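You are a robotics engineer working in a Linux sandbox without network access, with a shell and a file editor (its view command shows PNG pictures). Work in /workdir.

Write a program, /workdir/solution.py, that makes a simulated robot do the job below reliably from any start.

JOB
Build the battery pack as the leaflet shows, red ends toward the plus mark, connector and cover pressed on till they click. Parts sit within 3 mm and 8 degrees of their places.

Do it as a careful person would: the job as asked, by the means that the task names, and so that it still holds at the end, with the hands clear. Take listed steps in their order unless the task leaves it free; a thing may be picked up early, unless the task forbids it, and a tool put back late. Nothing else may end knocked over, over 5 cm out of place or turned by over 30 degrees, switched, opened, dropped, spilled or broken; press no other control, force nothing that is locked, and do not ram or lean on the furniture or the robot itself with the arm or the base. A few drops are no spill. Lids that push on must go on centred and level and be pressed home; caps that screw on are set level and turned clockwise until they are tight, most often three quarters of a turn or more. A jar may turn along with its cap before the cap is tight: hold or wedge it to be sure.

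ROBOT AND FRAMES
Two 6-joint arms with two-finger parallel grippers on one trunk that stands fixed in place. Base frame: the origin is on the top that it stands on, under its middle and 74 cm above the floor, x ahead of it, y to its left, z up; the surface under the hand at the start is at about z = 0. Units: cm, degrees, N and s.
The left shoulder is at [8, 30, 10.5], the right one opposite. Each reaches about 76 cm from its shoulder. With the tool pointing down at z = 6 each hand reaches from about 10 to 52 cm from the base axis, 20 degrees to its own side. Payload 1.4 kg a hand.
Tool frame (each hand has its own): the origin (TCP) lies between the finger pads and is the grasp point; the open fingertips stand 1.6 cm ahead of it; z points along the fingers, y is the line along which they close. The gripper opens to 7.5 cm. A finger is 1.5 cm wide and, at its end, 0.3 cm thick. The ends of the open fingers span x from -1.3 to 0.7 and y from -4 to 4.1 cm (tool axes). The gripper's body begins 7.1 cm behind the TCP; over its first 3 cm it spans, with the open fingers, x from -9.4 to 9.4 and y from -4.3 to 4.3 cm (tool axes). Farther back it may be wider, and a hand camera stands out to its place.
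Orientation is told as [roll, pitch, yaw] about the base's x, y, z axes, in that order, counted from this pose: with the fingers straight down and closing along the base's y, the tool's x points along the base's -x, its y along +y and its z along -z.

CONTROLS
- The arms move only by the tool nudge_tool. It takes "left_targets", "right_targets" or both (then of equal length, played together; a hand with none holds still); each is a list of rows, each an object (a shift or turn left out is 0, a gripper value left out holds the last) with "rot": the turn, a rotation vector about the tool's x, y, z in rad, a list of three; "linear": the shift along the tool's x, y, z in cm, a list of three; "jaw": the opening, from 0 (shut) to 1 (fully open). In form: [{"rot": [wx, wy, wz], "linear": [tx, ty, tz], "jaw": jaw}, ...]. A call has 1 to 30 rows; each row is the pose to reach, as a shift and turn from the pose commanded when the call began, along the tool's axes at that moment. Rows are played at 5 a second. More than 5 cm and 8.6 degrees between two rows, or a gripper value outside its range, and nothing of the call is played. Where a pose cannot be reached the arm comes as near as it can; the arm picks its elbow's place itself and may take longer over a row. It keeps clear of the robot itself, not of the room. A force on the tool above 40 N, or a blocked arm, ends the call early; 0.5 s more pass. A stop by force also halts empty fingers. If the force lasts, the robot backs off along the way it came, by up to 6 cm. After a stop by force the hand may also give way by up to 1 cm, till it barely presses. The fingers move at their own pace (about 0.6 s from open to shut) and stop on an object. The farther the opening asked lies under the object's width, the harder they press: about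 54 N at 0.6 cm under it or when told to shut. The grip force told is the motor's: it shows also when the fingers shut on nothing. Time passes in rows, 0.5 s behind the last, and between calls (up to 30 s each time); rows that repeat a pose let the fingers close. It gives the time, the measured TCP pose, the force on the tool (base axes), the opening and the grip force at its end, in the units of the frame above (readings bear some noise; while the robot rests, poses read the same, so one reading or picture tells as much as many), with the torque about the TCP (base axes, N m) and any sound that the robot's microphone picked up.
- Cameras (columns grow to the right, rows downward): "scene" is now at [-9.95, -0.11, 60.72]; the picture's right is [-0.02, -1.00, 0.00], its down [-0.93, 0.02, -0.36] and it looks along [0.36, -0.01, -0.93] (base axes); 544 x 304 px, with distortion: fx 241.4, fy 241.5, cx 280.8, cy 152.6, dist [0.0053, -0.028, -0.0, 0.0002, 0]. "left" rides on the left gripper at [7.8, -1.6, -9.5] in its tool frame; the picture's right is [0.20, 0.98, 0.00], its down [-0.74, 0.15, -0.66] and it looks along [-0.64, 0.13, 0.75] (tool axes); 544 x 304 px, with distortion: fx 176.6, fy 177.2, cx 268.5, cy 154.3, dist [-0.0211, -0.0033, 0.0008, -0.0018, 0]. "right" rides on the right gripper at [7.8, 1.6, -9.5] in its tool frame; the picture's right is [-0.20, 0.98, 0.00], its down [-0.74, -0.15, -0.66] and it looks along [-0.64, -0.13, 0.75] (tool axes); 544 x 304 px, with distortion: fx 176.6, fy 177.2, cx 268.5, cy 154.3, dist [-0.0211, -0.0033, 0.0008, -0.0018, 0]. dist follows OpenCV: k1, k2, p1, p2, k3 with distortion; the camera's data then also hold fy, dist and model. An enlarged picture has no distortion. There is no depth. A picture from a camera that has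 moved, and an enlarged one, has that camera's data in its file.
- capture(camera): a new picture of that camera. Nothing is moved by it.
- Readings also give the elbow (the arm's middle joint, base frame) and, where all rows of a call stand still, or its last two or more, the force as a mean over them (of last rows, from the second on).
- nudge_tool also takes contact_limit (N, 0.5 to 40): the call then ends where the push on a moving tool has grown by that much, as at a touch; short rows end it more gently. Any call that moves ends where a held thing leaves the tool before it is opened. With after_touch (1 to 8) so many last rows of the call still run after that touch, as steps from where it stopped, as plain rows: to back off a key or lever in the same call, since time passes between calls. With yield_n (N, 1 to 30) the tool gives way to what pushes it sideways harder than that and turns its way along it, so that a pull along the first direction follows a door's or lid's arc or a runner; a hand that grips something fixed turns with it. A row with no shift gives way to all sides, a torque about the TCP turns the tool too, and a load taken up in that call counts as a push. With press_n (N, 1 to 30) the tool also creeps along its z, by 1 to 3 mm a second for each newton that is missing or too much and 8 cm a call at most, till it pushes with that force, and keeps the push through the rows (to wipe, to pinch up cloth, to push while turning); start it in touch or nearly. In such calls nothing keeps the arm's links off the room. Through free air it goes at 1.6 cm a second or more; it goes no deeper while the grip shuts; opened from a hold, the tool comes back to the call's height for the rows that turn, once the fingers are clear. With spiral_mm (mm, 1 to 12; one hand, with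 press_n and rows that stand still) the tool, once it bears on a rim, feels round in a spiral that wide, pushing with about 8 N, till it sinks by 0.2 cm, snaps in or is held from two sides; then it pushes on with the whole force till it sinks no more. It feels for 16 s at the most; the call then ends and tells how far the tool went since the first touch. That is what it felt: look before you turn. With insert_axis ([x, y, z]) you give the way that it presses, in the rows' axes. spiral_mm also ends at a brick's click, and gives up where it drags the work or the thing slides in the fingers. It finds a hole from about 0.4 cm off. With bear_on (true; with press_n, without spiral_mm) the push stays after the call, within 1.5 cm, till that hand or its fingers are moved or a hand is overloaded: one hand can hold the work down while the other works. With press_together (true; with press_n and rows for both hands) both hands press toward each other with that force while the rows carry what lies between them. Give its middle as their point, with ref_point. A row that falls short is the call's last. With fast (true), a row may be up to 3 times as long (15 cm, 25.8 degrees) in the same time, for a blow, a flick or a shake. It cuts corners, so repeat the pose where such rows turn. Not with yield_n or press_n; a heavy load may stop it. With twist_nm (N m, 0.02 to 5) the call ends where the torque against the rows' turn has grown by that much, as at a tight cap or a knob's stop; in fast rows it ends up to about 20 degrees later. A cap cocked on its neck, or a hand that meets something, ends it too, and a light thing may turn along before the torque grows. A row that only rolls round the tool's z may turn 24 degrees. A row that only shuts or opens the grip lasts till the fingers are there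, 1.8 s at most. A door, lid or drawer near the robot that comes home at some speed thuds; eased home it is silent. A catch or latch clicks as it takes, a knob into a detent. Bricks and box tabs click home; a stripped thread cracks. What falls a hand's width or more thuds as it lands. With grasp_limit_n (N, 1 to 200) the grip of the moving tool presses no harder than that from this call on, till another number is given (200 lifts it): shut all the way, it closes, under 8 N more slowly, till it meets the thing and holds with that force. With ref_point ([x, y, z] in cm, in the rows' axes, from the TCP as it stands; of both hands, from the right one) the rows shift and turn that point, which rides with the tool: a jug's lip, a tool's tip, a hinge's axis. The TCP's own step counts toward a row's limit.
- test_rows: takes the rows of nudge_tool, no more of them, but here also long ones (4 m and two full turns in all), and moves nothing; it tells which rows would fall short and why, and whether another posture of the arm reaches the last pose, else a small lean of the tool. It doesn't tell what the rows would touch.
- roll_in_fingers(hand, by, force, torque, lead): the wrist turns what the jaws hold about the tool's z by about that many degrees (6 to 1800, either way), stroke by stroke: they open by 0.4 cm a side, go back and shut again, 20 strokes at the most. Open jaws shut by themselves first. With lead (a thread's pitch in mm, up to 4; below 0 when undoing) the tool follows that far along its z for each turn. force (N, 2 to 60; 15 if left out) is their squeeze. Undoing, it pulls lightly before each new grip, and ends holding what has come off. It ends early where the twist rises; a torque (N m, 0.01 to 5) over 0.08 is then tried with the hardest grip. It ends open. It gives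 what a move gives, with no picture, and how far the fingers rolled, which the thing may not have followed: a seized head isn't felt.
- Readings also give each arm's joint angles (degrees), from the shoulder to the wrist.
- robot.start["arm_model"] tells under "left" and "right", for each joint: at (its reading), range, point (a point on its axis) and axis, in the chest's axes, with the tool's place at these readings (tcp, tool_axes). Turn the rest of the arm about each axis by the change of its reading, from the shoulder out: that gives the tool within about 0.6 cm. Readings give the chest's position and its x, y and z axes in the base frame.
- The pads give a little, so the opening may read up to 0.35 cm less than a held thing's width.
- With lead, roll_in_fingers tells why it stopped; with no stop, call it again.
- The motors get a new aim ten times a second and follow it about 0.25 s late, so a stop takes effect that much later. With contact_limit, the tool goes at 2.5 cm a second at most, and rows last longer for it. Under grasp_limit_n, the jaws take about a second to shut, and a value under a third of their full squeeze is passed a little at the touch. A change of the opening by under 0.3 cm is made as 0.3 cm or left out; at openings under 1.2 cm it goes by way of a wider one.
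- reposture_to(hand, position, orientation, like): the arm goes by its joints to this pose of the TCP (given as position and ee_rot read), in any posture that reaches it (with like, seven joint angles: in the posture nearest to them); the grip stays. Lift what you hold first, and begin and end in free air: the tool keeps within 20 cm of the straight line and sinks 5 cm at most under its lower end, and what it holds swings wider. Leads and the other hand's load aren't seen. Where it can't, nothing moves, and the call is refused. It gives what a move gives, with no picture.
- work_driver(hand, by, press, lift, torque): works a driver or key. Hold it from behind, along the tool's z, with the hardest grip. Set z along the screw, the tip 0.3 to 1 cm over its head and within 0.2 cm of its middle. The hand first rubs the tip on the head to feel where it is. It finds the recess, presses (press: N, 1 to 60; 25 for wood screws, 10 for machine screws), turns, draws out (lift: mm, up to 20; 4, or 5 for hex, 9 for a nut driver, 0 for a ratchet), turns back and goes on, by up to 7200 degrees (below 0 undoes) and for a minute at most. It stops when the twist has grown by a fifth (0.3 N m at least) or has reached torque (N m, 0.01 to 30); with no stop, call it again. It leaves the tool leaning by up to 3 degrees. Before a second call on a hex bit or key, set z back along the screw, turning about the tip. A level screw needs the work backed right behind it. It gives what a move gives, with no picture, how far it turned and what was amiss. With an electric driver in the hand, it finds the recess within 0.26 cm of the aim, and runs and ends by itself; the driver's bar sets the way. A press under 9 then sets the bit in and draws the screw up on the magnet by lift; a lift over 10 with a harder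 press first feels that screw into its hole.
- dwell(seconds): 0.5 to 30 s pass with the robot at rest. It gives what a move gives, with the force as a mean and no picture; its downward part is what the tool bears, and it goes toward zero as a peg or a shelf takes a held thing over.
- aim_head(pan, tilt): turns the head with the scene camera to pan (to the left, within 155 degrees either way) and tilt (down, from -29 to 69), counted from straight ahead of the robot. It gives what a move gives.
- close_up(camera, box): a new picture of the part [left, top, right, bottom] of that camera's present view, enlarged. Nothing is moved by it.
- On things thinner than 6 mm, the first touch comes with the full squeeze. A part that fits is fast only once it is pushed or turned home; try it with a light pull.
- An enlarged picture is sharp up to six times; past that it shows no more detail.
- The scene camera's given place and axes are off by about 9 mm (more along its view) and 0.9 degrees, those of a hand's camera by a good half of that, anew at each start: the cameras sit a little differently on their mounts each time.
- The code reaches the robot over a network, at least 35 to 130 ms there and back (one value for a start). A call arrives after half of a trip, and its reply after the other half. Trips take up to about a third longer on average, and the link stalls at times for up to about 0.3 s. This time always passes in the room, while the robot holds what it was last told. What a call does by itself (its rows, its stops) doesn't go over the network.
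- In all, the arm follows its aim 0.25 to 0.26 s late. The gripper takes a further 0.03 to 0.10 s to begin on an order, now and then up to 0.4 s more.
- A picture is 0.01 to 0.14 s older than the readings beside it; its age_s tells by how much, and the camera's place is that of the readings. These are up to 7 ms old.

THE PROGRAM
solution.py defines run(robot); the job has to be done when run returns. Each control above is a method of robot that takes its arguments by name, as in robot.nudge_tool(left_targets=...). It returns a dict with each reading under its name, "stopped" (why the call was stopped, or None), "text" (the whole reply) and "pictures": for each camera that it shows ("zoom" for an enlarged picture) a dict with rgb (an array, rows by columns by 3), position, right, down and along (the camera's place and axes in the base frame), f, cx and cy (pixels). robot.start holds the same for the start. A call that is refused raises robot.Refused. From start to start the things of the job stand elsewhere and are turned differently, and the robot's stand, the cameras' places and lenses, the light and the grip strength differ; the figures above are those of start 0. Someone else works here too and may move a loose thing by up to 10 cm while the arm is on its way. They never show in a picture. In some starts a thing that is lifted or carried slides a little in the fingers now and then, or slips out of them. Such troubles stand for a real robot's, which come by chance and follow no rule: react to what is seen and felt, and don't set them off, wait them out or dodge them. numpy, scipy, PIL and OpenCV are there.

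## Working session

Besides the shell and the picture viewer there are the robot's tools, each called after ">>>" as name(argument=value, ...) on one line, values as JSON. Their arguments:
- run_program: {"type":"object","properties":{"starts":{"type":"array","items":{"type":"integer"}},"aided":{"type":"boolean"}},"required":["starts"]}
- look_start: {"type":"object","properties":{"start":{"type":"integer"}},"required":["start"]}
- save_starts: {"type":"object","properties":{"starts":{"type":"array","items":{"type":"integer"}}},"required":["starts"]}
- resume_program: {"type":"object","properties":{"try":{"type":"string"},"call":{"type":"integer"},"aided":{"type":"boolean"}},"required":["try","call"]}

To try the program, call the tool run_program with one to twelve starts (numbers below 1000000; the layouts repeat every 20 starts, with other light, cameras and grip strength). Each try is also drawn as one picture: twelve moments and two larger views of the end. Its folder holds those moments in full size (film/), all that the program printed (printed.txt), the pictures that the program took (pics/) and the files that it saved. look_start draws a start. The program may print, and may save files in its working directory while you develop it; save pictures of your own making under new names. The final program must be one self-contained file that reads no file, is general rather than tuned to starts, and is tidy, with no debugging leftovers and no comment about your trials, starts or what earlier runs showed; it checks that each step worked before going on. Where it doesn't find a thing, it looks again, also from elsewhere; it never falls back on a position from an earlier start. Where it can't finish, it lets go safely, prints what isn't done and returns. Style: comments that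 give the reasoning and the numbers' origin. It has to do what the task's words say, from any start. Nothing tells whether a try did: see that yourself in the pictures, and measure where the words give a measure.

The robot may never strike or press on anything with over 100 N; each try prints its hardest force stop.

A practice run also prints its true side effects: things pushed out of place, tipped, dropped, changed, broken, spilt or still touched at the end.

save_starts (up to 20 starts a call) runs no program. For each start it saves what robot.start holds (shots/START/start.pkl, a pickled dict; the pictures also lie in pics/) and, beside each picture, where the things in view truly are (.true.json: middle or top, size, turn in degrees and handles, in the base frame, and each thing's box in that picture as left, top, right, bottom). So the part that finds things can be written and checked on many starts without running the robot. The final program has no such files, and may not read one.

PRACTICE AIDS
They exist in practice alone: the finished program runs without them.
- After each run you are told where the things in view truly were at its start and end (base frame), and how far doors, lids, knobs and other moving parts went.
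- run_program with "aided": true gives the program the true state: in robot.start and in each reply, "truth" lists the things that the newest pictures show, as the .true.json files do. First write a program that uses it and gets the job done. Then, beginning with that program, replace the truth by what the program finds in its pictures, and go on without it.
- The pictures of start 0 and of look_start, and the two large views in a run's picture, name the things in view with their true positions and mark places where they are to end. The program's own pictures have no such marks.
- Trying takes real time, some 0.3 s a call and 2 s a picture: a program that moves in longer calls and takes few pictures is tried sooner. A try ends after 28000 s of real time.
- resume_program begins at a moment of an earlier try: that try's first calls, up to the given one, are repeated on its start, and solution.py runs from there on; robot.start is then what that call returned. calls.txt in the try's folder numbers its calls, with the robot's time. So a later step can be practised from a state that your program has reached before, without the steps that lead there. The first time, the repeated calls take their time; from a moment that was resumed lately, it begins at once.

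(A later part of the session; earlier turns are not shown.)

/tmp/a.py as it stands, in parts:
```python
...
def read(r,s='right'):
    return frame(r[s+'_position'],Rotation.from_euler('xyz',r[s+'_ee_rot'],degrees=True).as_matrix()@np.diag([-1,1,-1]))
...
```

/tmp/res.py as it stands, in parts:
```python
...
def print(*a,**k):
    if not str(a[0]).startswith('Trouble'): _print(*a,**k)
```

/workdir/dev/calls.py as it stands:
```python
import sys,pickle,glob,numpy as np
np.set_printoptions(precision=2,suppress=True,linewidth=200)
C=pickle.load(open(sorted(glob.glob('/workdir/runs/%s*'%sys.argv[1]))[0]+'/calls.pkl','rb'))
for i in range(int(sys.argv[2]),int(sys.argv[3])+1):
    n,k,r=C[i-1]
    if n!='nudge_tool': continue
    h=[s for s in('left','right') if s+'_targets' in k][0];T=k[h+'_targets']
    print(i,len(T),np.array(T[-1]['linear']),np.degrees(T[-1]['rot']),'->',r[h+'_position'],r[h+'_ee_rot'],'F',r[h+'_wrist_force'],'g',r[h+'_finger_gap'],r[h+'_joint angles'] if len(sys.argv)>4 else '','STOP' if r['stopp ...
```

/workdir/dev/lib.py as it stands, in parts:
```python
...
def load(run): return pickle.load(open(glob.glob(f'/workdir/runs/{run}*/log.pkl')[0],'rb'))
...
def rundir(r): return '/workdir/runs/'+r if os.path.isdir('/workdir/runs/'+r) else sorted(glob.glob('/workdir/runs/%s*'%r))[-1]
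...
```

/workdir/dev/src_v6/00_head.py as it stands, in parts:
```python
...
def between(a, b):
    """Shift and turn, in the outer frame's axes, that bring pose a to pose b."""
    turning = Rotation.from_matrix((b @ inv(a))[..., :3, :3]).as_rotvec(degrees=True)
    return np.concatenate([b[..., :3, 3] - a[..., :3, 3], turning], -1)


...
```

>>> run_program(starts=[3000,4000,4020,4040,4060,4019,4039,4059,4012,4007,4018,4016], aided=true)

```text
start 3000: the program ran to its end; ended at 918 s after 664 calls; force stops 0; side effects: none; picture: runs/053_start3000/film.png
truly, at the start (base frame, cm): battery cell middle [15.9, 22.5, 1.5], turned 90.0 degrees; battery cell middle [15.9, 17.9, 1.5], turned 90.0 degrees; battery cell middle [15.9, 13.3, 1.5], turned 90.0 degrees; battery cell middle [15.9, 8.7, 1.5], turned 90.0 degrees; battery cell middle [15.9, 4.1, 1.5], turned 90.0 degrees; battery cell middle [15.4, -2.8, 1.4], turned 92.0 degrees; blue contact plate middle [15.9, -16.9, 1.4], turned -90.0 degrees; white contact plate middle [15.9, -6.5, 1.4], turned -90.0 degrees; white contact plate middle [15.9, -22.1, 1.4], turned -90.0 degrees; red contact plate middle [15.9, -11.7, 1.4], turned -90.0 degrees; protection board middle [0.6, -16.3, 0.9], turned 78.0 degrees; battery connector middle [36.0, -4.7, 0.8], turned -18.0 degrees; battery cover middle [38.2, 11.1, 0.6], turned -87.0 degrees; lid hinge middle [28.9, 36.0, 1.4], turned 0.0 degrees; lid hinge middle [28.9, 41.0, 1.4], turned 0.0 degrees; flat battery middle [37.4, 46.0, 1.3], turned -90.0 degrees
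truly, at the end (base frame, cm): battery connector middle [28.3, -12.3, 2.0], turned -90.0 degrees; battery cover middle [28.3, 0.0, 2.8], turned -90.0 degrees; processor middle [21.4, 51.8, 1.0], turned 0.0 degrees; radio card middle [21.4, 45.0, 1.0], turned -90.0 degrees; memory stick middle [14.6, 39.8, 1.0], turned -90.0 degrees; speaker middle [28.9, 52.5, 1.4], turned -90.0 degrees; speaker middle [28.9, 47.3, 1.4], turned -90.0 degrees; port board middle [21.4, 38.5, 1.3], turned -90.0 degrees; lid hinge middle [28.9, 41.0, 1.4], turned 0.0 degrees; coin cell middle [21.4, 33.0, 1.0], turned -90.0 degrees; lid hinge middle [28.9, 36.0, 1.4], turned 0.0 degrees; flat battery middle [37.4, 46.0, 1.3], turned -90.0 degrees; leaflet middle [54.3, 74.0, 13.3], turned -90.0 degrees
Trouble: the cover doesn't sit in its seat.
Trouble: the fingers didn't close on the cover.
Trouble: the jig isn't to be made out.
Trouble: the cover isn't where it was.
The pack is built.

start 4000: the program ran to its end; ended at 777 s after 528 calls; force stops 0; side effects: none; picture: runs/053_start4000/film.png
truly, at the start (base frame, cm): battery cell middle [15.9, 22.5, 1.5], turned 90.0 degrees; battery cell middle [15.9, 17.9, 1.5], turned 90.0 degrees; battery cell middle [15.9, 13.3, 1.5], turned 90.0 degrees; battery cell middle [15.9, 8.7, 1.5], turned 90.0 degrees; battery cell middle [15.9, 4.1, 1.5], turned 90.0 degrees; battery cell middle [15.4, -2.8, 1.4], turned 92.0 degrees; blue contact plate middle [15.9, -16.9, 1.4], turned -90.0 degrees; white contact plate middle [15.9, -6.5, 1.4], turned -90.0 degrees; white contact plate middle [15.9, -22.1, 1.4], turned -90.0 degrees; red contact plate middle [15.9, -11.7, 1.4], turned -90.0 degrees; protection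 board middle [0.6, -16.3, 0.9], turned 78.0 degrees; battery connector middle [36.0, -4.7, 0.8], turned -18.0 degrees; battery cover middle [38.2, 11.1, 0.6], turned -87.0 degrees; lid hinge middle [28.9, 36.0, 1.4], turned 0.0 degrees; lid hinge middle [28.9, 41.0, 1.4], turned 0.0 degrees; flat battery middle [37.4, 46.0, 1.3], turned -90.0 degrees
truly, at the end (base frame, cm): battery connector middle [28.3, -12.3, 2.0], turned -90.0 degrees; battery cover middle [28.3, 0.0, 2.8], turned -90.0 degrees; processor middle [21.4, 51.8, 1.0], turned 0.0 degrees; radio card middle [21.4, 45.0, 1.0], turned -90.0 degrees; speaker middle [28.9, 52.5, 1.4], turned -90.0 degrees; memory stick middle [14.6, 39.8, 1.0], turned -90.0 degrees; speaker middle [28.9, 47.3, 1.4], turned -90.0 degrees; port board middle [21.4, 38.5, 1.3], turned -90.0 degrees; lid hinge middle [28.9, 41.0, 1.4], turned 0.0 degrees; coin cell middle [21.4, 33.0, 1.0], turned -90.0 degrees; lid hinge middle [28.9, 36.0, 1.4], turned 0.0 degrees; flat battery middle [37.4, 46.0, 1.3], turned -90.0 degrees; leaflet middle [54.3, 74.0, 13.3], turned -90.0 degrees
Trouble: the hand was stopped on its way down.
Trouble: the arm was stopped on its way.
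The pack is built.

start 4020: the program ran to its end; ended at 814 s after 552 calls; force stops 0; side effects: none; picture: runs/053_start4020/film.png
truly, at the start (base frame, cm): battery cell middle [15.9, 22.5, 1.5], turned 90.0 degrees; battery cell middle [15.9, 17.9, 1.5], turned 90.0 degrees; battery cell middle [15.9, 13.3, 1.5], turned 90.0 degrees; battery cell middle [15.9, 8.7, 1.5], turned 90.0 degrees; battery cell middle [15.9, 4.1, 1.5], turned 90.0 degrees; battery cell middle [15.4, -2.8, 1.4], turned 92.0 degrees; blue contact plate middle [15.9, -16.9, 1.4], turned -90.0 degrees; white contact plate middle [15.9, -6.5, 1.4], turned -90.0 degrees; white contact plate middle [15.9, -22.1, 1.4], turned -90.0 degrees; red contact plate middle [15.9, -11.7, 1.4], turned -90.0 degrees; protection board middle [0.6, -16.3, 0.9], turned 78.0 degrees; battery connector middle [36.0, -4.7, 0.8], turned -18.0 degrees; battery cover middle [38.2, 11.1, 0.6], turned -87.0 degrees; lid hinge middle [28.9, 36.0, 1.4], turned 0.0 degrees; lid hinge middle [28.9, 41.0, 1.4], turned 0.0 degrees; flat battery middle [37.4, 46.0, 1.3], turned -90.0 degrees
truly, at the end (base frame, cm): battery connector middle [28.3, -12.3, 2.0], turned -91.0 degrees; battery cover middle [28.3, 0.0, 2.8], turned -90.0 degrees; processor middle [21.4, 51.8, 1.0], turned 0.0 degrees; radio card middle [21.4, 45.0, 1.0], turned -90.0 degrees; speaker middle [28.9, 52.5, 1.4], turned -90.0 degrees; memory stick middle [14.6, 39.8, 1.0], turned -90.0 degrees; speaker middle [28.9, 47.3, 1.4], turned -90.0 degrees; port board middle [21.4, 38.5, 1.3], turned -90.0 degrees; lid hinge middle [28.9, 41.0, 1.4], turned 0.0 degrees; coin cell middle [21.4, 33.0, 1.0], turned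 -90.0 degrees; lid hinge middle [28.9, 36.0, 1.4], turned 0.0 degrees; flat battery middle [37.4, 46.0, 1.3], turned -90.0 degrees; leaflet middle [54.3, 74.0, 13.3], turned -90.0 degrees
Trouble: something holds the hand off its place.
The pack is built.

start 4040: the program ran to its end; ended at 792 s after 518 calls; force stops 0; side effects: none; picture: runs/053_start4040/film.png
truly, at the start (base frame, cm): battery cell middle [15.9, 22.5, 1.5], turned 90.0 degrees; battery cell middle [15.9, 17.9, 1.5], turned 90.0 degrees; battery cell middle [15.9, 13.3, 1.5], turned 90.0 degrees; battery cell middle [15.9, 8.7, 1.5], turned 90.0 degrees; battery cell middle [15.9, 4.1, 1.5], turned 90.0 degrees; battery cell middle [15.4, -2.8, 1.4], turned 92.0 degrees; blue contact plate middle [15.9, -16.9, 1.4], turned -90.0 degrees; white contact plate middle [15.9, -6.5, 1.4], turned -90.0 degrees; white contact plate middle [15.9, -22.1, 1.4], turned -90.0 degrees; red contact plate middle [15.9, -11.7, 1.4], turned -90.0 degrees; protection board middle [0.6, -16.3, 0.9], turned 78.0 degrees; battery connector middle [36.0, -4.7, 0.8], turned -18.0 degrees; battery cover middle [38.2, 11.1, 0.6], turned -87.0 degrees; lid hinge middle [28.9, 36.0, 1.4], turned 0.0 degrees; lid hinge middle [28.9, 41.0, 1.4], turned 0.0 degrees; flat battery middle [37.4, 46.0, 1.3], turned -90.0 degrees
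truly, at the end (base frame, cm): battery connector middle [28.3, -12.3, 2.0], turned -91.0 degrees; battery cover middle [28.3, 0.0, 2.8], turned -90.0 degrees; processor middle [21.4, 51.8, 1.0], turned 0.0 degrees; radio card middle [21.4, 45.0, 1.0], turned -90.0 degrees; speaker middle [28.9, 52.5, 1.4], turned -90.0 degrees; memory stick middle [14.6, 39.8, 1.0], turned -90.0 degrees; speaker middle [28.9, 47.3, 1.4], turned -90.0 degrees; port board middle [21.4, 38.5, 1.3], turned -90.0 degrees; lid hinge middle [28.9, 41.0, 1.4], turned 0.0 degrees; coin cell middle [21.4, 33.0, 1.0], turned -90.0 degrees; lid hinge middle [28.9, 36.0, 1.4], turned 0.0 degrees; flat battery middle [37.4, 46.0, 1.3], turned -90.0 degrees; leaflet middle [54.3, 74.0, 13.3], turned -90.0 degrees
Trouble: the arm was stopped on its way.
Trouble: the hand was stopped on its way down.
Trouble: the arm was stopped on its way.
The pack is built.

start 4060: the program ran to its end; ended at 787 s after 523 calls; force stops 0; side effects: none; picture: runs/053_start4060/film.png
truly, at the start (base frame, cm): battery cell middle [15.9, 22.5, 1.5], turned 90.0 degrees; battery cell middle [15.9, 17.9, 1.5], turned 90.0 degrees; battery cell middle [15.9, 13.3, 1.5], turned 90.0 degrees; battery cell middle [15.9, 8.7, 1.5], turned 90.0 degrees; battery cell middle [15.9, 4.1, 1.5], turned 90.0 degrees; battery cell middle [15.4, -2.8, 1.4], turned 92.0 degrees; blue contact plate middle [15.9, -16.9, 1.4], turned -90.0 degrees; white contact plate middle [15.9, -6.5, 1.4], turned -90.0 degrees; white contact plate middle [15.9, -22.1, 1.4], turned -90.0 degrees; red contact plate middle [15.9, -11.7, 1.4], turned -90.0 degrees; protection board middle [0.6, -16.3, 0.9],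 turned 78.0 degrees; battery connector middle [36.0, -4.7, 0.8], turned -18.0 degrees; battery cover middle [38.2, 11.1, 0.6], turned -87.0 degrees; lid hinge middle [28.9, 36.0, 1.4], turned 0.0 degrees; lid hinge middle [28.9, 41.0, 1.4], turned 0.0 degrees; flat battery middle [37.4, 46.0, 1.3], turned -90.0 degrees
truly, at the end (base frame, cm): battery connector middle [28.3, -12.3, 2.0], turned -91.0 degrees; battery cover middle [28.3, 0.0, 2.8], turned -90.0 degrees; processor middle [21.4, 51.8, 1.0], turned 0.0 degrees; radio card middle [21.4, 45.0, 1.0], turned -90.0 degrees; speaker middle [28.9, 52.5, 1.4], turned -90.0 degrees; memory stick middle [14.6, 39.8, 1.0], turned -90.0 degrees; speaker middle [28.9, 47.3, 1.4], turned -90.0 degrees; port board middle [21.4, 38.5, 1.3], turned -90.0 degrees; lid hinge middle [28.9, 41.0, 1.4], turned 0.0 degrees; coin cell middle [21.4, 33.0, 1.0], turned -90.0 degrees; lid hinge middle [28.9, 36.0, 1.4], turned 0.0 degrees; flat battery middle [37.4, 46.0, 1.3], turned -90.0 degrees; leaflet middle [54.3, 74.0, 13.3], turned -90.0 degrees
Trouble: the cell isn't where it was.
The pack is built.

start 4019: the program ran to its end; ended at 682 s after 463 calls; force stops 0; side effects: none; picture: runs/053_start4019/film.png
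truly, at the start (base frame, cm): battery cell middle [20.9, 17.5, 1.5], turned 90.0 degrees; battery cell middle [20.9, 12.9, 1.5], turned 90.0 degrees; battery cell middle [20.9, 8.3, 1.5], turned 90.0 degrees; battery cell middle [20.9, 3.7, 1.5], turned 90.0 degrees; battery cell middle [20.9, -0.9, 1.5], turned 90.0 degrees; battery cell middle [20.9, -5.5, 1.5], turned 90.0 degrees; blue contact plate middle [20.9, -21.9, 1.4], turned -90.0 degrees; white contact plate middle [20.9, -11.5, 1.4], turned -90.0 degrees; white contact plate middle [20.9, -27.1, 1.4], turned -90.0 degrees; red contact plate middle [20.9, -16.7, 1.4], turned -90.0 degrees; protection board middle [1.8, -13.0, 0.9], turned -32.0 degrees; battery connector middle [38.5, -33.7, 0.8], turned 22.0 degrees; battery cover middle [43.4, 17.9, 0.7], turned -94.0 degrees; lid hinge middle [33.9, 31.0, 1.4], turned 0.0 degrees; lid hinge middle [33.9, 36.0, 1.4], turned 0.0 degrees; flat battery middle [42.4, 41.0, 1.3], turned -90.0 degrees
truly, at the end (base frame, cm): battery connector middle [33.3, -17.3, 2.0], turned 90.0 degrees; battery cover middle [33.3, -5.0, 2.8], turned -90.0 degrees; memory stick middle [19.6, 45.0, 1.0], turned -90.0 degrees; processor middle [26.4, 46.8, 1.0], turned 0.0 degrees; radio card middle [26.4, 40.0, 1.0], turned -90.0 degrees; memory stick middle [19.6, 34.8, 1.0], turned -90.0 degrees; speaker middle [33.9, 47.5, 1.4], turned -90.0 degrees; speaker middle [33.9, 42.3, 1.4], turned -90.0 degrees; port board middle [26.4, 33.5, 1.3], turned -90.0 degrees; lid hinge middle [33.9, 36.0, 1.4], turned 0.0 degrees; coin cell middle [26.4, 28.0, 1.0], turned -90.0 degrees; lid hinge middle [33.9, 31.0, 1.4], turned 0.0 degrees; flat battery middle [42.4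, 41.0, 1.3], turned -90.0 degrees
The pack is built.

start 4039: the program ran to its end; ended at 685 s after 454 calls; force stops 0; side effects: none; picture: runs/053_start4039/film.png
truly, at the start (base frame, cm): battery cell middle [20.9, 17.5, 1.5], turned 90.0 degrees; battery cell middle [20.9, 12.9, 1.5], turned 90.0 degrees; battery cell middle [20.9, 8.3, 1.5], turned 90.0 degrees; battery cell middle [20.9, 3.7, 1.5], turned 90.0 degrees; battery cell middle [20.9, -0.9, 1.5], turned 90.0 degrees; battery cell middle [20.9, -5.5, 1.5], turned 90.0 degrees; blue contact plate middle [20.9, -21.9, 1.4], turned -90.0 degrees; white contact plate middle [20.9, -11.5, 1.4], turned -90.0 degrees; white contact plate middle [20.9, -27.1, 1.4], turned -90.0 degrees; red contact plate middle [20.9, -16.7, 1.4], turned -90.0 degrees; protection board middle [1.8, -13.0, 0.9], turned -32.0 degrees; battery connector middle [38.5, -33.7, 0.8], turned 22.0 degrees; battery cover middle [43.4, 17.9, 0.7], turned -94.0 degrees; lid hinge middle [33.9, 31.0, 1.4], turned 0.0 degrees; lid hinge middle [33.9, 36.0, 1.4], turned 0.0 degrees; flat battery middle [42.4, 41.0, 1.3], turned -90.0 degrees
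truly, at the end (base frame, cm): battery connector middle [33.3, -17.3, 2.0], turned 90.0 degrees; battery cover middle [33.3, -5.0, 2.8], turned -90.0 degrees; memory stick middle [19.6, 45.0, 1.0], turned -90.0 degrees; processor middle [26.4, 46.8, 1.0], turned 0.0 degrees; radio card middle [26.4, 40.0, 1.0], turned -90.0 degrees; memory stick middle [19.6, 34.8, 1.0], turned -90.0 degrees; speaker middle [33.9, 47.5, 1.4], turned -90.0 degrees; speaker middle [33.9, 42.3, 1.4], turned -90.0 degrees; port board middle [26.4, 33.5, 1.3], turned -90.0 degrees; lid hinge middle [33.9, 36.0, 1.4], turned 0.0 degrees; coin cell middle [26.4, 28.0, 1.0], turned -90.0 degrees; lid hinge middle [33.9, 31.0, 1.4], turned 0.0 degrees; flat battery middle [42.4, 41.0, 1.3], turned -90.0 degrees
The pack is built.

start 4059: the program ran to its end; ended at 666 s after 455 calls; force stops 0; side effects: none; picture: runs/053_start4059/film.png
truly, at the start (base frame, cm): battery cell middle [20.9, 17.5, 1.5], turned 90.0 degrees; battery cell middle [20.9, 12.9, 1.5], turned 90.0 degrees; battery cell middle [20.9, 8.3, 1.5], turned 90.0 degrees; battery cell middle [20.9, 3.7, 1.5], turned 90.0 degrees; battery cell middle [20.9, -0.9, 1.5], turned 90.0 degrees; battery cell middle [20.9, -5.5, 1.5], turned 90.0 degrees; blue contact plate middle [20.9, -21.9, 1.4], turned -90.0 degrees; white contact plate middle [20.9, -11.5, 1.4], turned -90.0 degrees; white contact plate middle [20.9, -27.1, 1.4], turned -90.0 degrees; red contact plate middle [20.9, -16.7, 1.4], turned -90.0 degrees; protection board middle [1.8, -13.0, 0.9], turned -32.0 degrees; battery connector middle [38.5, -33.7, 0.8], turned 22.0 degrees; battery cover middle [43.4, 17.9, 0.7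], turned -94.0 degrees; lid hinge middle [33.9, 31.0, 1.4], turned 0.0 degrees; lid hinge middle [33.9, 36.0, 1.4], turned 0.0 degrees; flat battery middle [42.4, 41.0, 1.3], turned -90.0 degrees
truly, at the end (base frame, cm): battery connector middle [33.3, -17.3, 2.0], turned 90.0 degrees; battery cover middle [33.3, -5.0, 2.8], turned -90.0 degrees; memory stick middle [19.6, 45.0, 1.0], turned -90.0 degrees; processor middle [26.4, 46.8, 1.0], turned 0.0 degrees; radio card middle [26.4, 40.0, 1.0], turned -90.0 degrees; memory stick middle [19.6, 34.8, 1.0], turned -90.0 degrees; speaker middle [33.9, 47.5, 1.4], turned -90.0 degrees; speaker middle [33.9, 42.3, 1.4], turned -90.0 degrees; port board middle [26.4, 33.5, 1.3], turned -90.0 degrees; lid hinge middle [33.9, 36.0, 1.4], turned 0.0 degrees; coin cell middle [26.4, 28.0, 1.0], turned -90.0 degrees; lid hinge middle [33.9, 31.0, 1.4], turned 0.0 degrees; flat battery middle [42.4, 41.0, 1.3], turned -90.0 degrees
The pack is built.

start 4012: the program ran to its end; ended at 659 s after 492 calls; force stops 0; side effects: none; picture: runs/053_start4012/film.png
truly, at the start (base frame, cm): battery cell middle [20.9, 22.5, 1.5], turned 90.0 degrees; battery cell middle [20.9, 17.9, 1.5], turned 90.0 degrees; battery cell middle [20.9, 13.3, 1.5], turned 90.0 degrees; battery cell middle [20.8, 8.7, 1.5], turned 90.0 degrees; battery cell middle [20.9, 4.1, 1.5], turned 90.0 degrees; battery cell middle [20.9, -0.5, 1.5], turned 90.0 degrees; blue contact plate middle [20.9, -16.9, 1.4], turned -90.0 degrees; white contact plate middle [20.9, -6.5, 1.4], turned -90.0 degrees; white contact plate middle [20.9, -22.1, 1.4], turned -90.0 degrees; red contact plate middle [20.9, -11.7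, 1.4], turned -90.0 degrees; protection board middle [33.4, -23.6, 0.9], turned 29.0 degrees; battery connector middle [8.2, 2.0, 0.8], turned 35.0 degrees; battery cover middle [43.9, 9.0, 0.6], turned -90.0 degrees; lid hinge middle [33.9, 36.0, 1.4], turned 0.0 degrees; lid hinge middle [33.9, 41.0, 1.4], turned 0.0 degrees; coin cell middle [26.4, 33.0, 1.0], turned -90.0 degrees
truly, at the end (base frame, cm): battery connector middle [33.3, -12.3, 2.0], turned -90.0 degrees; battery cover middle [33.3, 0.0, 2.8], turned -90.0 degrees; memory stick middle [19.6, 50.0, 1.0], turned -90.0 degrees; processor middle [26.4, 51.8, 1.0], turned 0.0 degrees; radio card middle [26.4, 45.0, 1.0], turned -90.0 degrees; memory stick middle [19.6, 39.8, 1.0], turned -90.0 degrees; port board middle [26.4, 38.5, 1.3], turned -90.0 degrees; speaker middle [33.9, 52.5, 1.4], turned -90.0 degrees; speaker middle [33.9, 47.3, 1.4], turned -90.0 degrees; lid hinge middle [33.9, 41.0, 1.4], turned 0.0 degrees; coin cell middle [26.4, 33.0, 1.0], turned -90.0 degrees; lid hinge middle [33.9, 36.0, 1.4], turned 0.0 degrees; flat battery middle [42.4, 46.0, 1.3], turned -90.0 degrees
The pack is built.

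start 4007: the program ran to its end; ended at 638 s after 479 calls; force stops 0; side effects: none; picture: runs/053_start4007/film.png
truly, at the start (base frame, cm): battery cell middle [25.9, 12.5, 1.5], turned 90.0 degrees; battery cell middle [25.9, 7.9, 1.5], turned 90.0 degrees; battery cell middle [25.9, 3.3, 1.5], turned 90.0 degrees; battery cell middle [25.9, -1.3, 1.5], turned 90.0 degrees; battery cell middle [25.9, -5.9, 1.5], turned 90.0 degrees; battery cell middle [25.9, -10.5, 1.5], turned 90.0 degrees; blue contact plate middle [25.9, -26.9, 1.4], turned -90.0 degrees; white contact plate middle [25.9, -16.5, 1.4], turned -90.0 degrees; white contact plate middle [25.9, -32.1, 1.4], turned -90.0 degrees; red contact plate middle [25.9, -21.7, 1.4], turned -90.0 degrees; protection board middle [40.0, -38.7, 0.9], turned 41.0 degrees; battery connector middle [17.6, -11.9, 0.8], turned -51.0 degrees; battery cover middle [46.9, 5.7, 0.6], turned -80.0 degrees; lid hinge middle [38.9, 31.0, 1.4], turned 0.0 degrees; lid hinge middle [38.9, 26.0, 1.4], turned 0.0 degrees; speaker middle [38.9, 37.3, 1.4], turned -90.0 degrees
truly, at the end (base frame, cm): battery connector middle [38.3, -22.3, 2.0], turned -90.0 degrees; battery cover middle [38.3, -10.0, 2.8], turned -90.0 degrees; memory stick middle [24.6, 40.0, 1.0], turned -90.0 degrees; processor middle [31.4, 41.8, 1.0], turned 0.0 degrees; radio card middle [31.4, 35.0, 1.0], turned -90.0 degrees; memory stick middle [24.6, 29.8, 1.0], turned -90.0 degrees; speaker middle [38.9, 42.5, 1.4], turned -90.0 degrees; speaker middle [38.9, 37.3, 1.4], turned -90.0 degrees; port board middle [31.4, 28.5, 1.3], turned -90.0 degrees; lid hinge middle [38.9, 31.0, 1.4], turned 0.0 degrees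; coin cell middle [31.4, 23.0, 1.0], turned -90.0 degrees; lid hinge middle [38.9, 26.0, 1.4], turned 0.0 degrees; flat battery middle [47.4, 36.0, 1.3], turned -90.0 degrees
The pack is built.

start 4018: the program ran to its end; ended at 656 s after 468 calls; force stops 0; side effects: none; picture: runs/053_start4018/film.png
truly, at the start (base frame, cm): battery cell middle [25.9, 32.5, 1.5], turned 90.0 degrees; battery cell middle [25.9, 27.9, 1.5], turned 90.0 degrees; battery cell middle [26.4, 23.3, 1.5], turned 90.0 degrees; battery cell middle [25.9, 18.7, 1.5], turned 90.0 degrees; battery cell middle [25.9, 14.1, 1.5], turned 90.0 degrees; battery cell middle [26.0, 6.6, 1.4], turned 91.0 degrees; blue contact plate middle [25.9, -6.9, 1.4], turned -90.0 degrees; white contact plate middle [25.9, 3.5, 1.4], turned -90.0 degrees; white contact plate middle [25.9, -12.1, 1.4], turned -90.0 degrees; protection board middle [28.6, -22.6, 0.9], turned -45.0 degrees; battery connector middle [18.2, -0.1, 0.8], turned 27.0 degrees; battery cover middle [46.3, 22.9, 0.6], turned -73.0 degrees; coin cell middle [31.4, 43.0, 1.0], turned -90.0 degrees; lid hinge middle [38.9, 46.0, 1.4], turned 0.0 degrees; port board middle [31.4, 48.5, 1.3], turned -90.0 degrees; lid hinge middle [38.9, 51.0, 1.4], turned 0.0 degrees
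truly, at the end (base frame, cm): battery cell middle [39.0, 10.0, 2.1], turned 0.0 degrees; battery cell middle [39.0, 17.0, 2.1], turned -180.0 degrees; battery cell middle [36.7, 17.0, 2.1], turned -180.0 degrees; battery connector middle [38.3, -2.3, 2.0], turned -90.0 degrees; battery cover middle [38.3, 10.0, 2.8], turned -90.0 degrees; memory stick middle [24.6, 49.8, 1.0], turned -90.0 degrees; memory stick middle [24.6, 60.0, 1.0], turned -90.0 degrees; port board middle [31.4, 48.5, 1.3], turned -90.0 degrees; radio card middle [31.4, 55.0, 1.0], turned -90.0 degrees; coin cell middle [31.4, 43.0, 1.0], turned -90.0 degrees; processor middle [31.4, 61.8, 1.0], turned 0.0 degrees; lid hinge middle [38.9, 51.0, 1.4], turned 0.0 degrees; lid hinge middle [38.9, 46.0, 1.4], turned 0.0 degrees; speaker middle [38.9, 57.3, 1.4], turned -90.0 degrees; speaker middle [38.9, 62.5, 1.4], turned -90.0 degrees; flat battery middle [47.4, 56.0, 1.3], turned -90.0 degrees
The pack is built.

start 4016: the program ran to its end; ended at 700 s after 472 calls; force stops 0; side effects: none; picture: runs/053_start4016/film.png
truly, at the start (base frame, cm): battery cell middle [25.9, 22.5, 1.5], turned 90.0 degrees; battery cell middle [25.9, 17.9, 1.5], turned 90.0 degrees; battery cell middle [25.6, 13.3, 1.5], turned 90.0 degrees; battery cell middle [25.9, 8.7, 1.5], turned 90.0 degrees; battery cell middle [25.9, 4.1, 1.5], turned 90.0 degrees; battery cell middle [26.0, -0.5, 1.5], turned 90.0 degrees; blue contact plate middle [25.9, -16.9, 1.4], turned -90.0 degrees; white contact plate middle [25.9, -22.1, 1.4], turned -90.0 degrees; red contact plate middle [25.9, -11.7, 1.4], turned -90.0 degrees; protection board middle [45.2, -14.7, 1.2], turned -115.0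 degrees; battery connector middle [34.3, -18.3, 0.8], turned -54.0 degrees; battery cover middle [47.6, 10.7, 0.6], turned -90.0 degrees; lid hinge middle [38.9, 36.0, 1.4], turned 0.0 degrees; coin cell middle [31.4, 33.0, 1.0], turned -90.0 degrees; lid hinge middle [38.9, 41.0, 1.4], turned 0.0 degrees; port board middle [31.4, 38.5, 1.3], turned -90.0 degrees
truly, at the end (base frame, cm): battery connector middle [38.3, -12.3, 2.0], turned -90.0 degrees; battery cover middle [38.3, 0.0, 2.8], turned -90.0 degrees; memory stick middle [24.6, 50.0, 1.0], turned -90.0 degrees; memory stick middle [24.6, 39.8, 1.0], turned -90.0 degrees; processor middle [31.4, 51.8, 1.0], turned 0.0 degrees; radio card middle [31.4, 45.0, 1.0], turned -90.0 degrees; port board middle [31.4, 38.5, 1.3], turned -90.0 degrees; speaker middle [38.9, 52.5, 1.4], turned -90.0 degrees; speaker middle [38.9, 47.3, 1.4], turned -90.0 degrees; coin cell middle [31.4, 33.0, 1.0], turned -90.0 degrees; lid hinge middle [38.9, 41.0, 1.4], turned 0.0 degrees; lid hinge middle [38.9, 36.0, 1.4], turned 0.0 degrees; flat battery middle [47.4, 46.0, 1.3], turned -90.0 degrees
The pack is built.
```

```bash
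cd /workdir; sed -n '/plan .* cover/,$p' runs/053_start3000/notes.txt | grep -v -E "fit[0-9]+ locate|identify (blue|red|white|cell|board|conn)" | cut -c1-210 | head -90; grep -H -E "leant|thud" runs/053*/notes.txt | cut -c1-200
```

```text
[453] plan left cover [ 9.97 11.23  0.66] grasp [-0.3   0.    1.35] [ 0.  0. -1.] seat [0.  0.  2.7]
[453] pick left cover t=702
[457]    identify cover [(0.63, 10.0, 11.3), (0.06, 16.9, -5.4), (0.08, 3.1, 4.4)]
[457]    sighted [0.95, 0.95] [-0.01  0.04 -0.3  -0.19 -0.02 -0.68]
[461]    last cover q0.93 n230 [-0.03 -0.05 -0.05  0.05  0.    0.17]
[464]    gap 0 -> 5.82 53.6
[465]    load q0.95 [-0.    0.03 -0.   -0.   -0.01  0.19] 
[466] place left cover t=719
[468]    fit311 fitted jig q1.00 n42 [-0.03  0.    0.01 -0.06  0.04 -0.24  0.  ]
[468]    load q0.84 [ 0.68 -0.02 -0.01 -0.   -0.06  0.07] 
[468]    miss [0.15 0.6  1.17]
[470]    fit315 fitted jig q1.00 n78 [ 0.1   0.    0.06 -0.05 -0.12  0.22  0.  ]
[470]    load q0.88 [ 0.01 -0.   -0.01 -0.   -0.04 -0.01] 
[470]    miss [0.17 0.07 0.26]
[477] left [ 0.15 -0.09  0.63 -0.9  -0.4   0.09] 0 0
[479]    fit319 fitted jig q1.00 n41 [-0.01  0.    0.   -0.    0.02 -0.01 -0.  ]
[479]    load q0.88 [ 0.09 -0.   -0.    0.   -0.03 -0.04] 
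[479]    miss [0.1  0.06 0.37]
[485] left [ 0.02 -0.07  0.61 -0.63 -0.34  0.15] 0 0
[487]    fit323 fitted jig q1.00 n77 [-0.02 -0.    0.04  0.05  0.02 -0.06  0.  ]
[487]    load q0.80 [ 0.26 -0.   -0.01 -0.   -0.04  0.  ] 
[487]    miss [0.1  0.29 0.39]
[494] left [ 0.02  0.09  0.55 -0.23 -0.25 -0.29] -0.14 0
[495]    gap 6.69 -> 6.72 0.1
[499]    fit327 fitted jig q0.95 n169 [-0.05  0.09 -0.04  0.05 -0.04 -0.17  0.  ]
[499]    fit329 looks_seated cover q0.66 n373 [-0.74  0.04  0.63 -0.01  0.36  0.15 -0.01]
[499] seated cover [0.04 0.74 0.63 0.36 0.01 0.15] 0.66
[501]    fit330 fitted jig q1.00 n112 [-0.02 -0.    0.01  0.01  0.02  0.    0.  ]
[507]    felt 0.51
[514]    fit332 fitted jig q0.36 n160 [-0.34 -0.07  0.08 -0.09  0.2  -0.82  0.  ]
[514]    fit333 fitted jig q0.34 n160 [-0.38 -0.15  0.05  0.02 -0.15 -0.82  0.01]
[520]    fit335 fitted jig q0.97 n137 [ 0.21  0.19 -0.09  0.19 -0.1   0.22  0.01]
[520]    located []
[520] TROUBLE the cover doesn't sit in its seat
[522] retrieve t=792
[528]    fit354 fitted jig q0.36 n159 [-0.5  -0.1   0.09 -0.23  0.42  0.3   0.01]
[528]    fit355 fitted jig q0.06 n159 [-0.62 -0.12  0.09 -0.12 -0.7   0.25  0.  ]
[534]    fit357 fitted jig q0.96 n136 [ 0.29  0.16 -0.09  0.15 -0.23 -0.03  0.01]
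[534]    located [(0.34, True, 0.3, 1.6, 3.9), (0.33, True, 0.3, 1.6, 3.9), (0.15, True, 0.2, 1.5, 3.7), (0.13, True, 0.2, 1.1, 3.7)]
[534]    fetch left 1.2 [-0.3   0.    1.35] [ 0.  0. -1.] -1.2 [0.29 1.63 3.95] [-0.02  0.02  1.  ]
[539]    gap 0 -> 0.0 39.5
[540]    gap 7.2 -> 7.15 0.1
[540] TROUBLE the fingers didn't close on the cover
[542] retrieve t=817
[548]    fit376 fitted jig q0.32 n163 [-0.32 -0.2   0.19  0.75 -0.08 -0.72  0.03]
[548]    fit377 fitted jig q0.07 n166 [-0.48  0.08  0.51  1.11 -0.33 -0.2   0.02]
[548] TROUBLE the jig isn't to be made out
[550] retrieve t=825
[556]    fit379 fitted jig q0.06 n163 [-0.44 -0.04  0.07 -0.    0.5  -0.17  0.01]
[556]    fit380 fitted jig q0.60 n159 [-0.23  0.2   0.35  0.34 -2.09 -0.09  0.01]
[562]    fit382 fitted jig q0.98 n131 [ 0.18  0.15 -0.08  0.13 -0.04  0.05  0.01]
[562]    located []
[577]    identify cover []
[577] survey base [-27.96  -1.03   0.  ] 3 2 []
[577] comb t=850
[584]    identify cover [(0.36, 4.7, -5.6)]
[584] plan right cover [ 4.71 -5.56  0.63] grasp [0.3  0.   1.35] [ 0.  0. -1.] seat [0.  0.  2.7]
[584] pick right cover t=861
[589]    identify cover [(0.14, -0.2, 2.9), (0.04, -8.5, -6.4)]
[589]    sighted [0.22, 0.22] [-4.92  8.46 -0.13  2.3   0.1  -1.92]
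[594]    identify cover [(0.07, -5.6, 52.2), (0.11, -16.0, 52.8), (0.1, -18.0, 42.7), (0.08, -13.7, 31.1), (0.02, 38.4, 7.2), (0.03, 31.4, 10.0), (0.04, 39.1, -1.6), (0.06, 12.7, 46.6), (0.02, -21.3, 31.1)]
[594] TROUBLE the cover isn't where it was
[608]    identify cover []
[608] survey base [-27.96  -1.03   0.  ] 3 2 []
[608] comb t=889
[615]    identify cover [(0.37, 4.9, -5.9)]
[615] plan right cover [ 4.9  -5.93  0.51] grasp [6.3  0.   1.35] [ 0.  0. -1.] seat [0.  0.  2.7]
[615] pick right cover t=898
[620]    identify cover [(0.56, -0.1, 4.2)]
[620]    sighted [0.8, 0.8] [-5.04 10.14  0.4   3.77  0.12 -2.13]
[620] plan right cover [-0.14  4.21  0.9 ] grasp [0.3  0.   1.35] [ 0.  0. -1.] seat [0.  0.  2.7]
[620] pick right cover t=908
[623]    identify cover []
[623]    sighted [1.0] [ 0.19 -2.81  2.25 -4.34  0.02  0.1 ]
[623] plan right cover [0.04 1.4  3.15] grasp [2.3  0.   1.35] [ 0.  0. -1.] seat [0.  0.  2.7]
[623] pick right cover t=911
[626]    identify cover []
[626]    sighted [0.94] [ 0.19 -0.21  0.08 -0.04 -0.01 -0.2 ]
[630]    last cover q0.98 n200 [-0.03 -0.   -0.06 -0.09  0.   -0.09]
[633]    gap 0 -> 5.82 53.8
[634]    load q0.96 [ 0.03  0.01 -0.02  0.04 -0.1   0.68] 
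[635] place right cover t=920
[637]    fit418 fitted jig q1.00 n39 [ 0.03 -0.   -0.01 -0.01 -0.04 -0.04 -0.  ]
[637]    load q0.95 [ 0.   -0.   -0.01  0.01 -0.03  0.01] 
[637]    miss [0.12 0.03 1.1 ]
[639]    fit422 fitted jig q0.97 n40 [-0.    0.    0.   -0.02  0.   -0.09  0.  ]
[639]    load q0.95 [ 0.   -0.   -0.01  0.01 -0.02  0.  ] 
[639]    miss [0.11 0.02 0.11]
[643] left [-0.03 -0.02  0.24  0.51 -0.35  0.04] 0 0
[644]    gap 6.69 -> 6.72 0.1
```

```bash
cd /workdir; for s in 4020 4060; do grep -B9 -A1 TROUBLE runs/053_start$s/notes.txt | cut -c1-230; echo; done
```

```text
[465]    press [ 0.03  0.07 -0.05  1.24 -1.14  0.07] [0.4, 0.3, 15.9]
[466]    ! nudge_tool heard: snap
[466]    press [ 0.04  0.06 -0.2   1.74 -1.25  0.17] [1.7, 0.3, 20.1]
[468] plan left cover [10.14 11.05  0.2 ] grasp [-0.3   0.    1.35] [ 0.  0. -1.] seat [0.  0.  2.7]
[468] pick left cover t=731
[472]    identify cover [(0.66, 9.9, 11.1), (0.04, 18.2, -9.8), (0.11, 2.4, 3.9), (0.07, 18.1, 2.2), (0.03, 4.0, -3.3)]
[472]    sighted [1.0, 1.0] [-0.19  0.02  0.14  1.62  0.09  0.77]
[476]    last cover q0.18 n213 [ 0.01  0.19 -0.11  0.67  0.04  0.14]
[483]    trimmed [ 0.   -0.05 -0.76 -0.3   0.08 -0.06]
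[484] TROUBLE something holds the hand off its place
[498]    identify cover [(0.78, 12.1, 4.9), (0.08, 18.9, 1.9)]

[376]    gap 0 -> 1.69 54.4
[377]    load q0.76 [-0.03  0.03  0.    0.   -0.   -0.69] 
[378] set_down left t=592
[385]    gap 4.1 -> 4.1 0.0
[386] plan left cell [ 0.   20.    0.91] grasp [-0.3   0.    1.29] [ 0.  0. -1.] seat [-1.47  7.1   2.1 ]
[386] pick left cell t=603
[388]    identify cell [(0.26, 0.4, 19.7)]
[388]    sighted [0.31, 0.34] [ 0.59 -0.58 -0.    0.   -0.   -2.21]
[393]    identify cell [(0.31, 0.6, 19.4)]
[393] TROUBLE the cell isn't where it was
[407]    identify cover [(0.86, 8.7, 16.7), (0.06, 16.0, 13.6)]
```

```bash
cd /workdir; sed -n 1,200p dev/lib.py | head -70; python3 dev/calls.py 053_start3000 463 497
```

```text
import glob,os,sys,pickle,time,json
for _f in sorted(glob.glob('/workdir/dev/src/*.py')): exec(compile(open(_f).read(),_f,'exec'))
from PIL import Image
np.set_printoptions(precision=3,suppress=True,linewidth=170)
def load(run): return pickle.load(open(glob.glob(f'/workdir/runs/{run}*/log.pkl')[0],'rb'))
def bytag(log,tag,name='close_up'): return [list(e[2]['pictures'].values())[0] for e in log if e[0]==name and e[1]['tag']==tag]
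def draw(view,items,others=(),s=2,g=.65,sp=2.5):
    im=np.clip(view.image/max(1.,np.percentile(view.image,99.5)),0,1)**g
    im=cv2.resize((im*255).astype(np.uint8),None,fx=s,fy=s,interpolation=cv2.INTER_CUBIC)
    cols=[(255,255,0),(255,0,255),(0,255,0),(255,0,0)]
    for i,(sh,po) in enumerate(items):
        pts=outline(sh,po,view,[o for o in list(others)+list(items) if o[1] is not po],sp)[0]
        for u in np.round((view.project(pts)+.5)*s-.5).astype(int):
            if 0<=u[0]<im.shape[1] and 0<=u[1]<im.shape[0]: im[u[1],u[0]]=cols[i%4]
    return im
def sheet(ims,cols,out='/tmp/o.png'):
    h=max(i.shape[0] for i in ims);w=max(i.shape[1] for i in ims);rows=(len(ims)+cols-1)//cols
    W=np.zeros((h*rows,w*cols,3),np.uint8)
    for k,i in enumerate(ims): W[k//cols*h:k//cols*h+i.shape[0],k%cols*w:k%cols*w+i.shape[1]]=i
    Image.fromarray(W).save(out)
def tool(r,h='right'): return frame(r[h+'_position'],Rotation.from_euler('xyz',r[h+'_ee_rot'],degrees=True).as_matrix()@np.diag([-1,1,-1]))
def state_before(log,pic):
    "last readings before a picture"
    last={}
    for e in log:
        last={**last,**e[2]}
        if any(p is pic for p in e[2].get('pictures',{}).values()): return last
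def face(view,pose,o,a,b,ra,rb,s=60,grid=1.):
    A,B=np.meshgrid(np.arange(ra[0],ra[1],1/s),np.arange(rb[1],rb[0],-1/s))
    uv=view.project(carry(pose,np.array(o)+A[...,None]*a+B[...,None]*b))
    im=(np.clip(view.sample(uv,.3)/1.3,0,1)**.7*255).astype(np.uint8).copy()
    for g in np.arange(np.ceil(ra[0]/grid)*grid,ra[1],grid):
        u=int(round((g-ra[0])*s));im[::5,min(u,im.shape[1]-1)]=(255,0,255);cv2.putText(im,'%g'%round(g,2),(u+2,12),0,.4,(255,0,0),1)
    for g in np.arange(np.ceil(rb[0]/grid)*grid,rb[1],grid):
        u=int(round((rb[1]-g)*s));im[min(u,im.shape[0]-1),::5]=(255,0,255);cv2.putText(im,'%g'%round(g,2),(2,u-2),0,.4,(255,0,0),1)
    return im
LAYOUT=CASE_AT={0:(28.6,0),1:(38.6,0),2:(38.6,5),3:(38.6,0),4:(38.6,0),5:(38.6,5),6:(38.6,5),7:(38.6,-10),8:(38.6,-10),9:(38.6,0),10:(33.6,-5),11:(33.6,0),12:(33.6,0),13:(38.6,5),14:(33.6,-5),15:(38.6,0),16:(38.6,0),17:(38.6,0),18:(38.6,10),19:(33.6,-5)}
def survey(i):
    log=pickle.load(open('/workdir/runs/%s_start%d/log.pkl'%('011' if i<10 else '012',i),'rb'))
    whole=bytag(log,'full')[0];v=View(stitched(bytag(log,'tile'),whole),table_colour(whole),camera_pose(whole))
    return v,log
def show(im,g=.8,top=1.35): return (np.clip(im/top,0,1)**g*255).astype(np.uint8)
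_S={}
def sv(i):
    if not _S: _S.update(pickle.load(open('/workdir/dev/surveys.pkl','rb')))
    im,f,c,P,tr=_S[i];return View(dict(rgb=im.astype(np.float32),f=f,cx=c[0],cy=c[1]),1.,P),list({(t['name'],round(t['centre'][1])):t for t in tr}.values())
def note(*a): print(*a)
def rundir(r): return '/workdir/runs/'+r if os.path.isdir('/workdir/runs/'+r) else sorted(glob.glob('/workdir/runs/%s*'%r))[-1]
def getshape(s):
    if isinstance(s,str): return JIG if s=='jig' else [k.forms[-(s[:2]=='ly')] for k in (BOARD,CELL,CONNECTOR,COVER,*PLATES.values()) if s.endswith(k.name)][0].shape
    return Shape([Solid(c,col,radius=r,plain=True) for c,col,r in s])
def getfit(r,i):
    d=dict(pickle.load(open(rundir(r)+'/fits.pkl','rb'))[i])
    d['v']=View(dict(rgb=cv2.imread(rundir(r)+'/v%03d.png'%d['n'])[...,::-1].astype(np.float32),f=d['f'],cx=d['c'][0],cy=d['c'][1]),160.,d['view'])
    d['shape']=getshape(d['shape']);d['others']=[(getshape(s),p) for s,p in d['others']];return d
def overlay(r,i,size=(640,400),pad=25,whole=False):
    d=getfit(r,i);v=d['v'];u=v.project(carry(d['pose'],d['shape'].box))
    lo=np.clip(u.min(0)-pad,0,v.size-40);hi=np.clip(u.max(0)+pad,lo+40,v.size)
    if whole: lo,hi=np.zeros(2),v.size
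    s=float(min(np.array(size)/(hi-lo)));s=min(s,4)
    im=draw(v,[(d['shape'],d['pose'])],d['others'],s=s,sp=4/s)[int(lo[1]*s):int(hi[1]*s),int(lo[0]*s):int(hi[0]*s)].copy()
    cv2.putText(im,'%d q%.2f'%(i,d['q']),(2,12),0,.45,(255,0,0),1);return im
def plot(series,title,w=420,h=280,grid=None):
    im=np.full((h,w,3),255,np.uint8);lo=min(np.min(s) for s in series);hi=max(np.max(s) for s in series)+1e-6
    Yp=lambda v:(h-8-(np.asarray(v)-lo)/(hi-lo)*(h-26)).astype(int)
    if grid:
        for g in np.arange(np.ceil(lo/grid)*grid,hi,grid): im[Yp(g),::3]=170
    for s,c in zip(series,[(0,0,255),(255,0,0),(0,150,0)]):
        p=np.c_[np.linspace(4,w-4,len(s)).astype(int),Yp(s)];cv2.polylines(im,[p.astype(np.int32)],False,c,1,cv2.LINE_AA)
        for q in p: cv2.circle(im,tuple(q.tolist()),1,c,-1)
463 2 [ 0.07 -0.08  0.18] [0.1  0.22 0.1 ] -> [38.38, 10.34, 2.08] [1.7, -0.5, -89.5] F [0.3, 0.3, 0.2] g 7.2  
464 2 [ 0. -0. -0.] [-0.  0. -0.] -> [38.48, 10.42, 2.09] [1.9, -0.5, -89.5] F [4.9, -3.3, 2.1] g 5.82  
466 5 [-0.01  0.15 -5.15] [-0.  0. -0.] -> [38.33, 10.45, 6.57] [1.3, 0.0, -89.7] F [-1.9, 0.2, -1.7] g 5.82  
467 7 [-11.22 -10.22  -0.07] [ 0.35 -1.46  3.14] -> [28.26, -0.81, 6.92] [1.3, -1.6, -92.9] F [-0.7, 2.3, -1.1] g 5.82  
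469 3 [ 0.71 -0.06  1.12] [0.02 0.01 0.3 ] -> [28.13, -0.29, 5.62] [1.2, -1.3, -92.9] F [1.4, -1.5, -0.2] g 5.82  
471 2 [ 0.05  0.11 -0.14] [-0.18 -0.15  0.05] -> [28.23, -0.23, 5.67] [1.4, -1.4, -93.3] F [0.9, -1.5, 0.3] g 5.82  
472 2 [ 0.01  0.04 -0.11] [-0.05 -0.07 -0.23] -> [28.21, -0.17, 5.73] [1.3, -1.5, -93.1] F [-2.9, 3.5, -2.8] g 5.82  
473 2 [-0.03  0.05 -0.06] [-0.12 -0.01 -0.09] -> [28.24, -0.23, 5.93] [1.4, -1.5, -93.1] F [-1.1, 0.5, -0.8] g 5.82  
474 2 [0.01 0.03 0.07] [-0.05 -0.01 -0.09] -> [28.25, -0.23, 5.92] [1.4, -1.5, -93.1] F [-0.8, 1.5, -0.4] g 5.82  
475 6 [ 0.04 -0.04  1.44] [-0. -0.  0.] -> [28.41, -0.42, 5.1] [1.8, -2.3, -93.0] F [3.0, -5.1, 4.0] g 5.82  
476 9 [ 0.01 -0.01  0.48] [-0. -0.  0.] -> [28.43, -0.29, 5.02] [1.9, -2.3, -92.9] F [0.6, -3.1, 6.7] g 5.82  
478 1 [-0.04  0.03 -0.87] [-0. -0.  0.] -> [28.36, -0.17, 5.57] [1.6, -2.0, -92.9] F [-1.5, 1.5, -1.8] g 5.82  
480 2 [ 0.02 -0.06 -0.19] [0.11 0.36 0.04] -> [28.36, -0.27, 5.95] [1.6, -2.0, -93.0] F [0.3, 1.9, -0.1] g 5.82  
481 2 [ 0.1  -0.07  0.08] [ 0.11  0.36 -0.03] -> [28.25, -0.26, 6.01] [1.5, -1.8, -93.1] F [2.8, -2.3, 0.4] g 5.82  
482 2 [0.09 0.01 0.12] [ 0.04  0.22 -0.11] -> [28.27, -0.1, 5.89] [1.4, -1.6, -93.0] F [0.6, -0.6, 1.5] g 5.82  
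483 6 [ 0.03 -0.04  1.41] [-0. -0. -0.] -> [28.41, -0.14, 5.06] [1.7, -1.9, -92.8] F [0.2, -3.7, 5.6] g 5.82  
484 9 [ 0.01 -0.01  0.48] [-0. -0. -0.] -> [28.3, -0.17, 5.02] [1.8, -2.1, -92.8] F [0.2, -1.5, 6.8] g 5.82  
486 1 [-0.03  0.03 -0.89] [ 0. -0. -0.] -> [28.19, -0.01, 5.53] [1.5, -1.6, -92.8] F [0.7, -0.8, -0.7] g 5.82  
488 2 [ 0.19  0.05 -0.24] [0.05 0.14 0.15] -> [28.24, 0.07, 5.72] [1.5, -1.7, -92.8] F [-0.2, -0.5, -1.7] g 5.82  
489 2 [ 0.13  0.01 -0.11] [0.05 0.21 0.15] -> [28.2, 0.09, 6.1] [1.5, -1.7, -93.3] F [1.9, -3.1, 0.4] g 5.82  
490 2 [0.13 0.03 0.16] [ 0.04  0.22 -0.2 ] -> [28.33, 0.23, 6.05] [1.5, -1.6, -93.0] F [-0.8, 1.0, -0.3] g 5.82  
491 2 [ 0.03 -0.05  0.12] [0.05 0.15 0.01] -> [28.28, 0.24, 5.98] [1.4, -1.6, -93.0] F [0.5, -1.4, 0.5] g 5.82  
492 6 [ 0.04 -0.04  1.46] [-0.  0. -0.] -> [28.29, 0.27, 5.03] [1.6, -1.6, -93.0] F [0.4, -0.2, 3.0] g 5.82  
493 9 [ 0.01 -0.01  0.48] [-0.  0. -0.] -> [28.31, 0.22, 5.03] [1.7, -1.7, -93.2] F [1.3, -2.0, 5.3] g 5.82  
495 2 [0. 0. 0.] [ 0.  0. -0.] -> [28.31, 0.23, 5.05] [1.7, -1.7, -93.3] F [-0.3, 0.4, 0.6] g 6.72  
496 2 [-0.06  0.05 -1.85] [ 0.  0. -0.] -> [28.26, 0.26, 6.55] [1.4, -1.3, -93.3] F [-1.8, 0.7, -1.3] g 6.72  
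497 3 [-1.25  0.01 -0.6 ] [ 0.31  0.25 -0.41] -> [28.29, -0.92, 7.53] [1.6, -1.7, -92.9] F [-0.3, 1.5, 0.0] g 7.22  
```

```bash
cd /workdir; cat > /tmp/c.py <<'E'
exec(open('/workdir/dev/lib.py').read())
r='053_start3000'
F=pickle.load(open(rundir(r)+'/fits.pkl','rb'))
idx=[i for i,d in enumerate(F) if 460<=d['n']<=499]
for i in idx: d=F[i];print(i,d['n'],d['by'],d['shape'] if isinstance(d['shape'],str) else '-',round(d['q'],2),between(d['guess'],d['pose']))
E
OMP_NUM_THREADS=1 python3 /tmp/c.py
```

```text
308 461 fit_loose cover 0.93 [-0.027 -0.046 -0.054  0.053  0.005  0.169]
309 465 <genexpr> cover 0.95 [ 0.029  0.003 -0.    -0.01   0.002  0.19 ]
310 465 <genexpr> cover 0.96 [ 0.009  0.049  0.003 -0.004  0.005  0.024]
311 468 fitted jig 1.0 [-0.034 -0.006  0.007 -0.06   0.037 -0.239]
312 468 fitted jig 1.0 [-0.001 -0.     0.    -0.001  0.001 -0.003]
313 468 <genexpr> cover 0.95 [-0.032 -0.028 -0.005 -0.111  0.016 -0.03 ]
314 468 <genexpr> cover 0.84 [-0.014 -0.679 -0.009 -0.056  0.004  0.07 ]
315 470 fitted jig 1.0 [ 0.112 -0.003  0.059 -0.046 -0.118  0.219]
316 470 fitted jig 1.0 [-0.    -0.     0.002 -0.002 -0.     0.001]
317 470 <genexpr> cover 0.95 [-0.014 -0.025 -0.004 -0.104  0.014 -0.107]
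318 470 <genexpr> cover 0.88 [-0.005 -0.005 -0.006 -0.043  0.005 -0.012]
319 479 fitted jig 1.0 [-0.017 -0.     0.004 -0.003  0.016 -0.012]
320 479 fitted jig 1.0 [-0.    -0.     0.    -0.     0.    -0.001]
321 479 <genexpr> cover 0.9 [-0.014 -0.015 -0.003 -0.078 -0.009 -0.195]
322 479 <genexpr> cover 0.88 [-0.003 -0.088 -0.003 -0.03  -0.004 -0.043]
323 487 fitted jig 1.0 [-0.023  0.004  0.036  0.047  0.018 -0.063]
324 487 fitted jig 1.0 [-0.     0.     0.001  0.001  0.    -0.002]
325 487 <genexpr> cover 0.77 [-0.014 -0.016 -0.003 -0.088  0.009 -0.073]
326 487 <genexpr> cover 0.8 [-0.004 -0.256 -0.004 -0.04   0.003  0.002]
327 499 fitted jig 0.95 [-0.049  0.1   -0.037  0.05  -0.042 -0.17 ]
328 499 fitted jig 0.96 [-0.     0.002  0.    -0.003 -0.003 -0.002]
329 499 looks_seated cover 0.66 [0.039 0.74  0.633 0.363 0.008 0.148]
```

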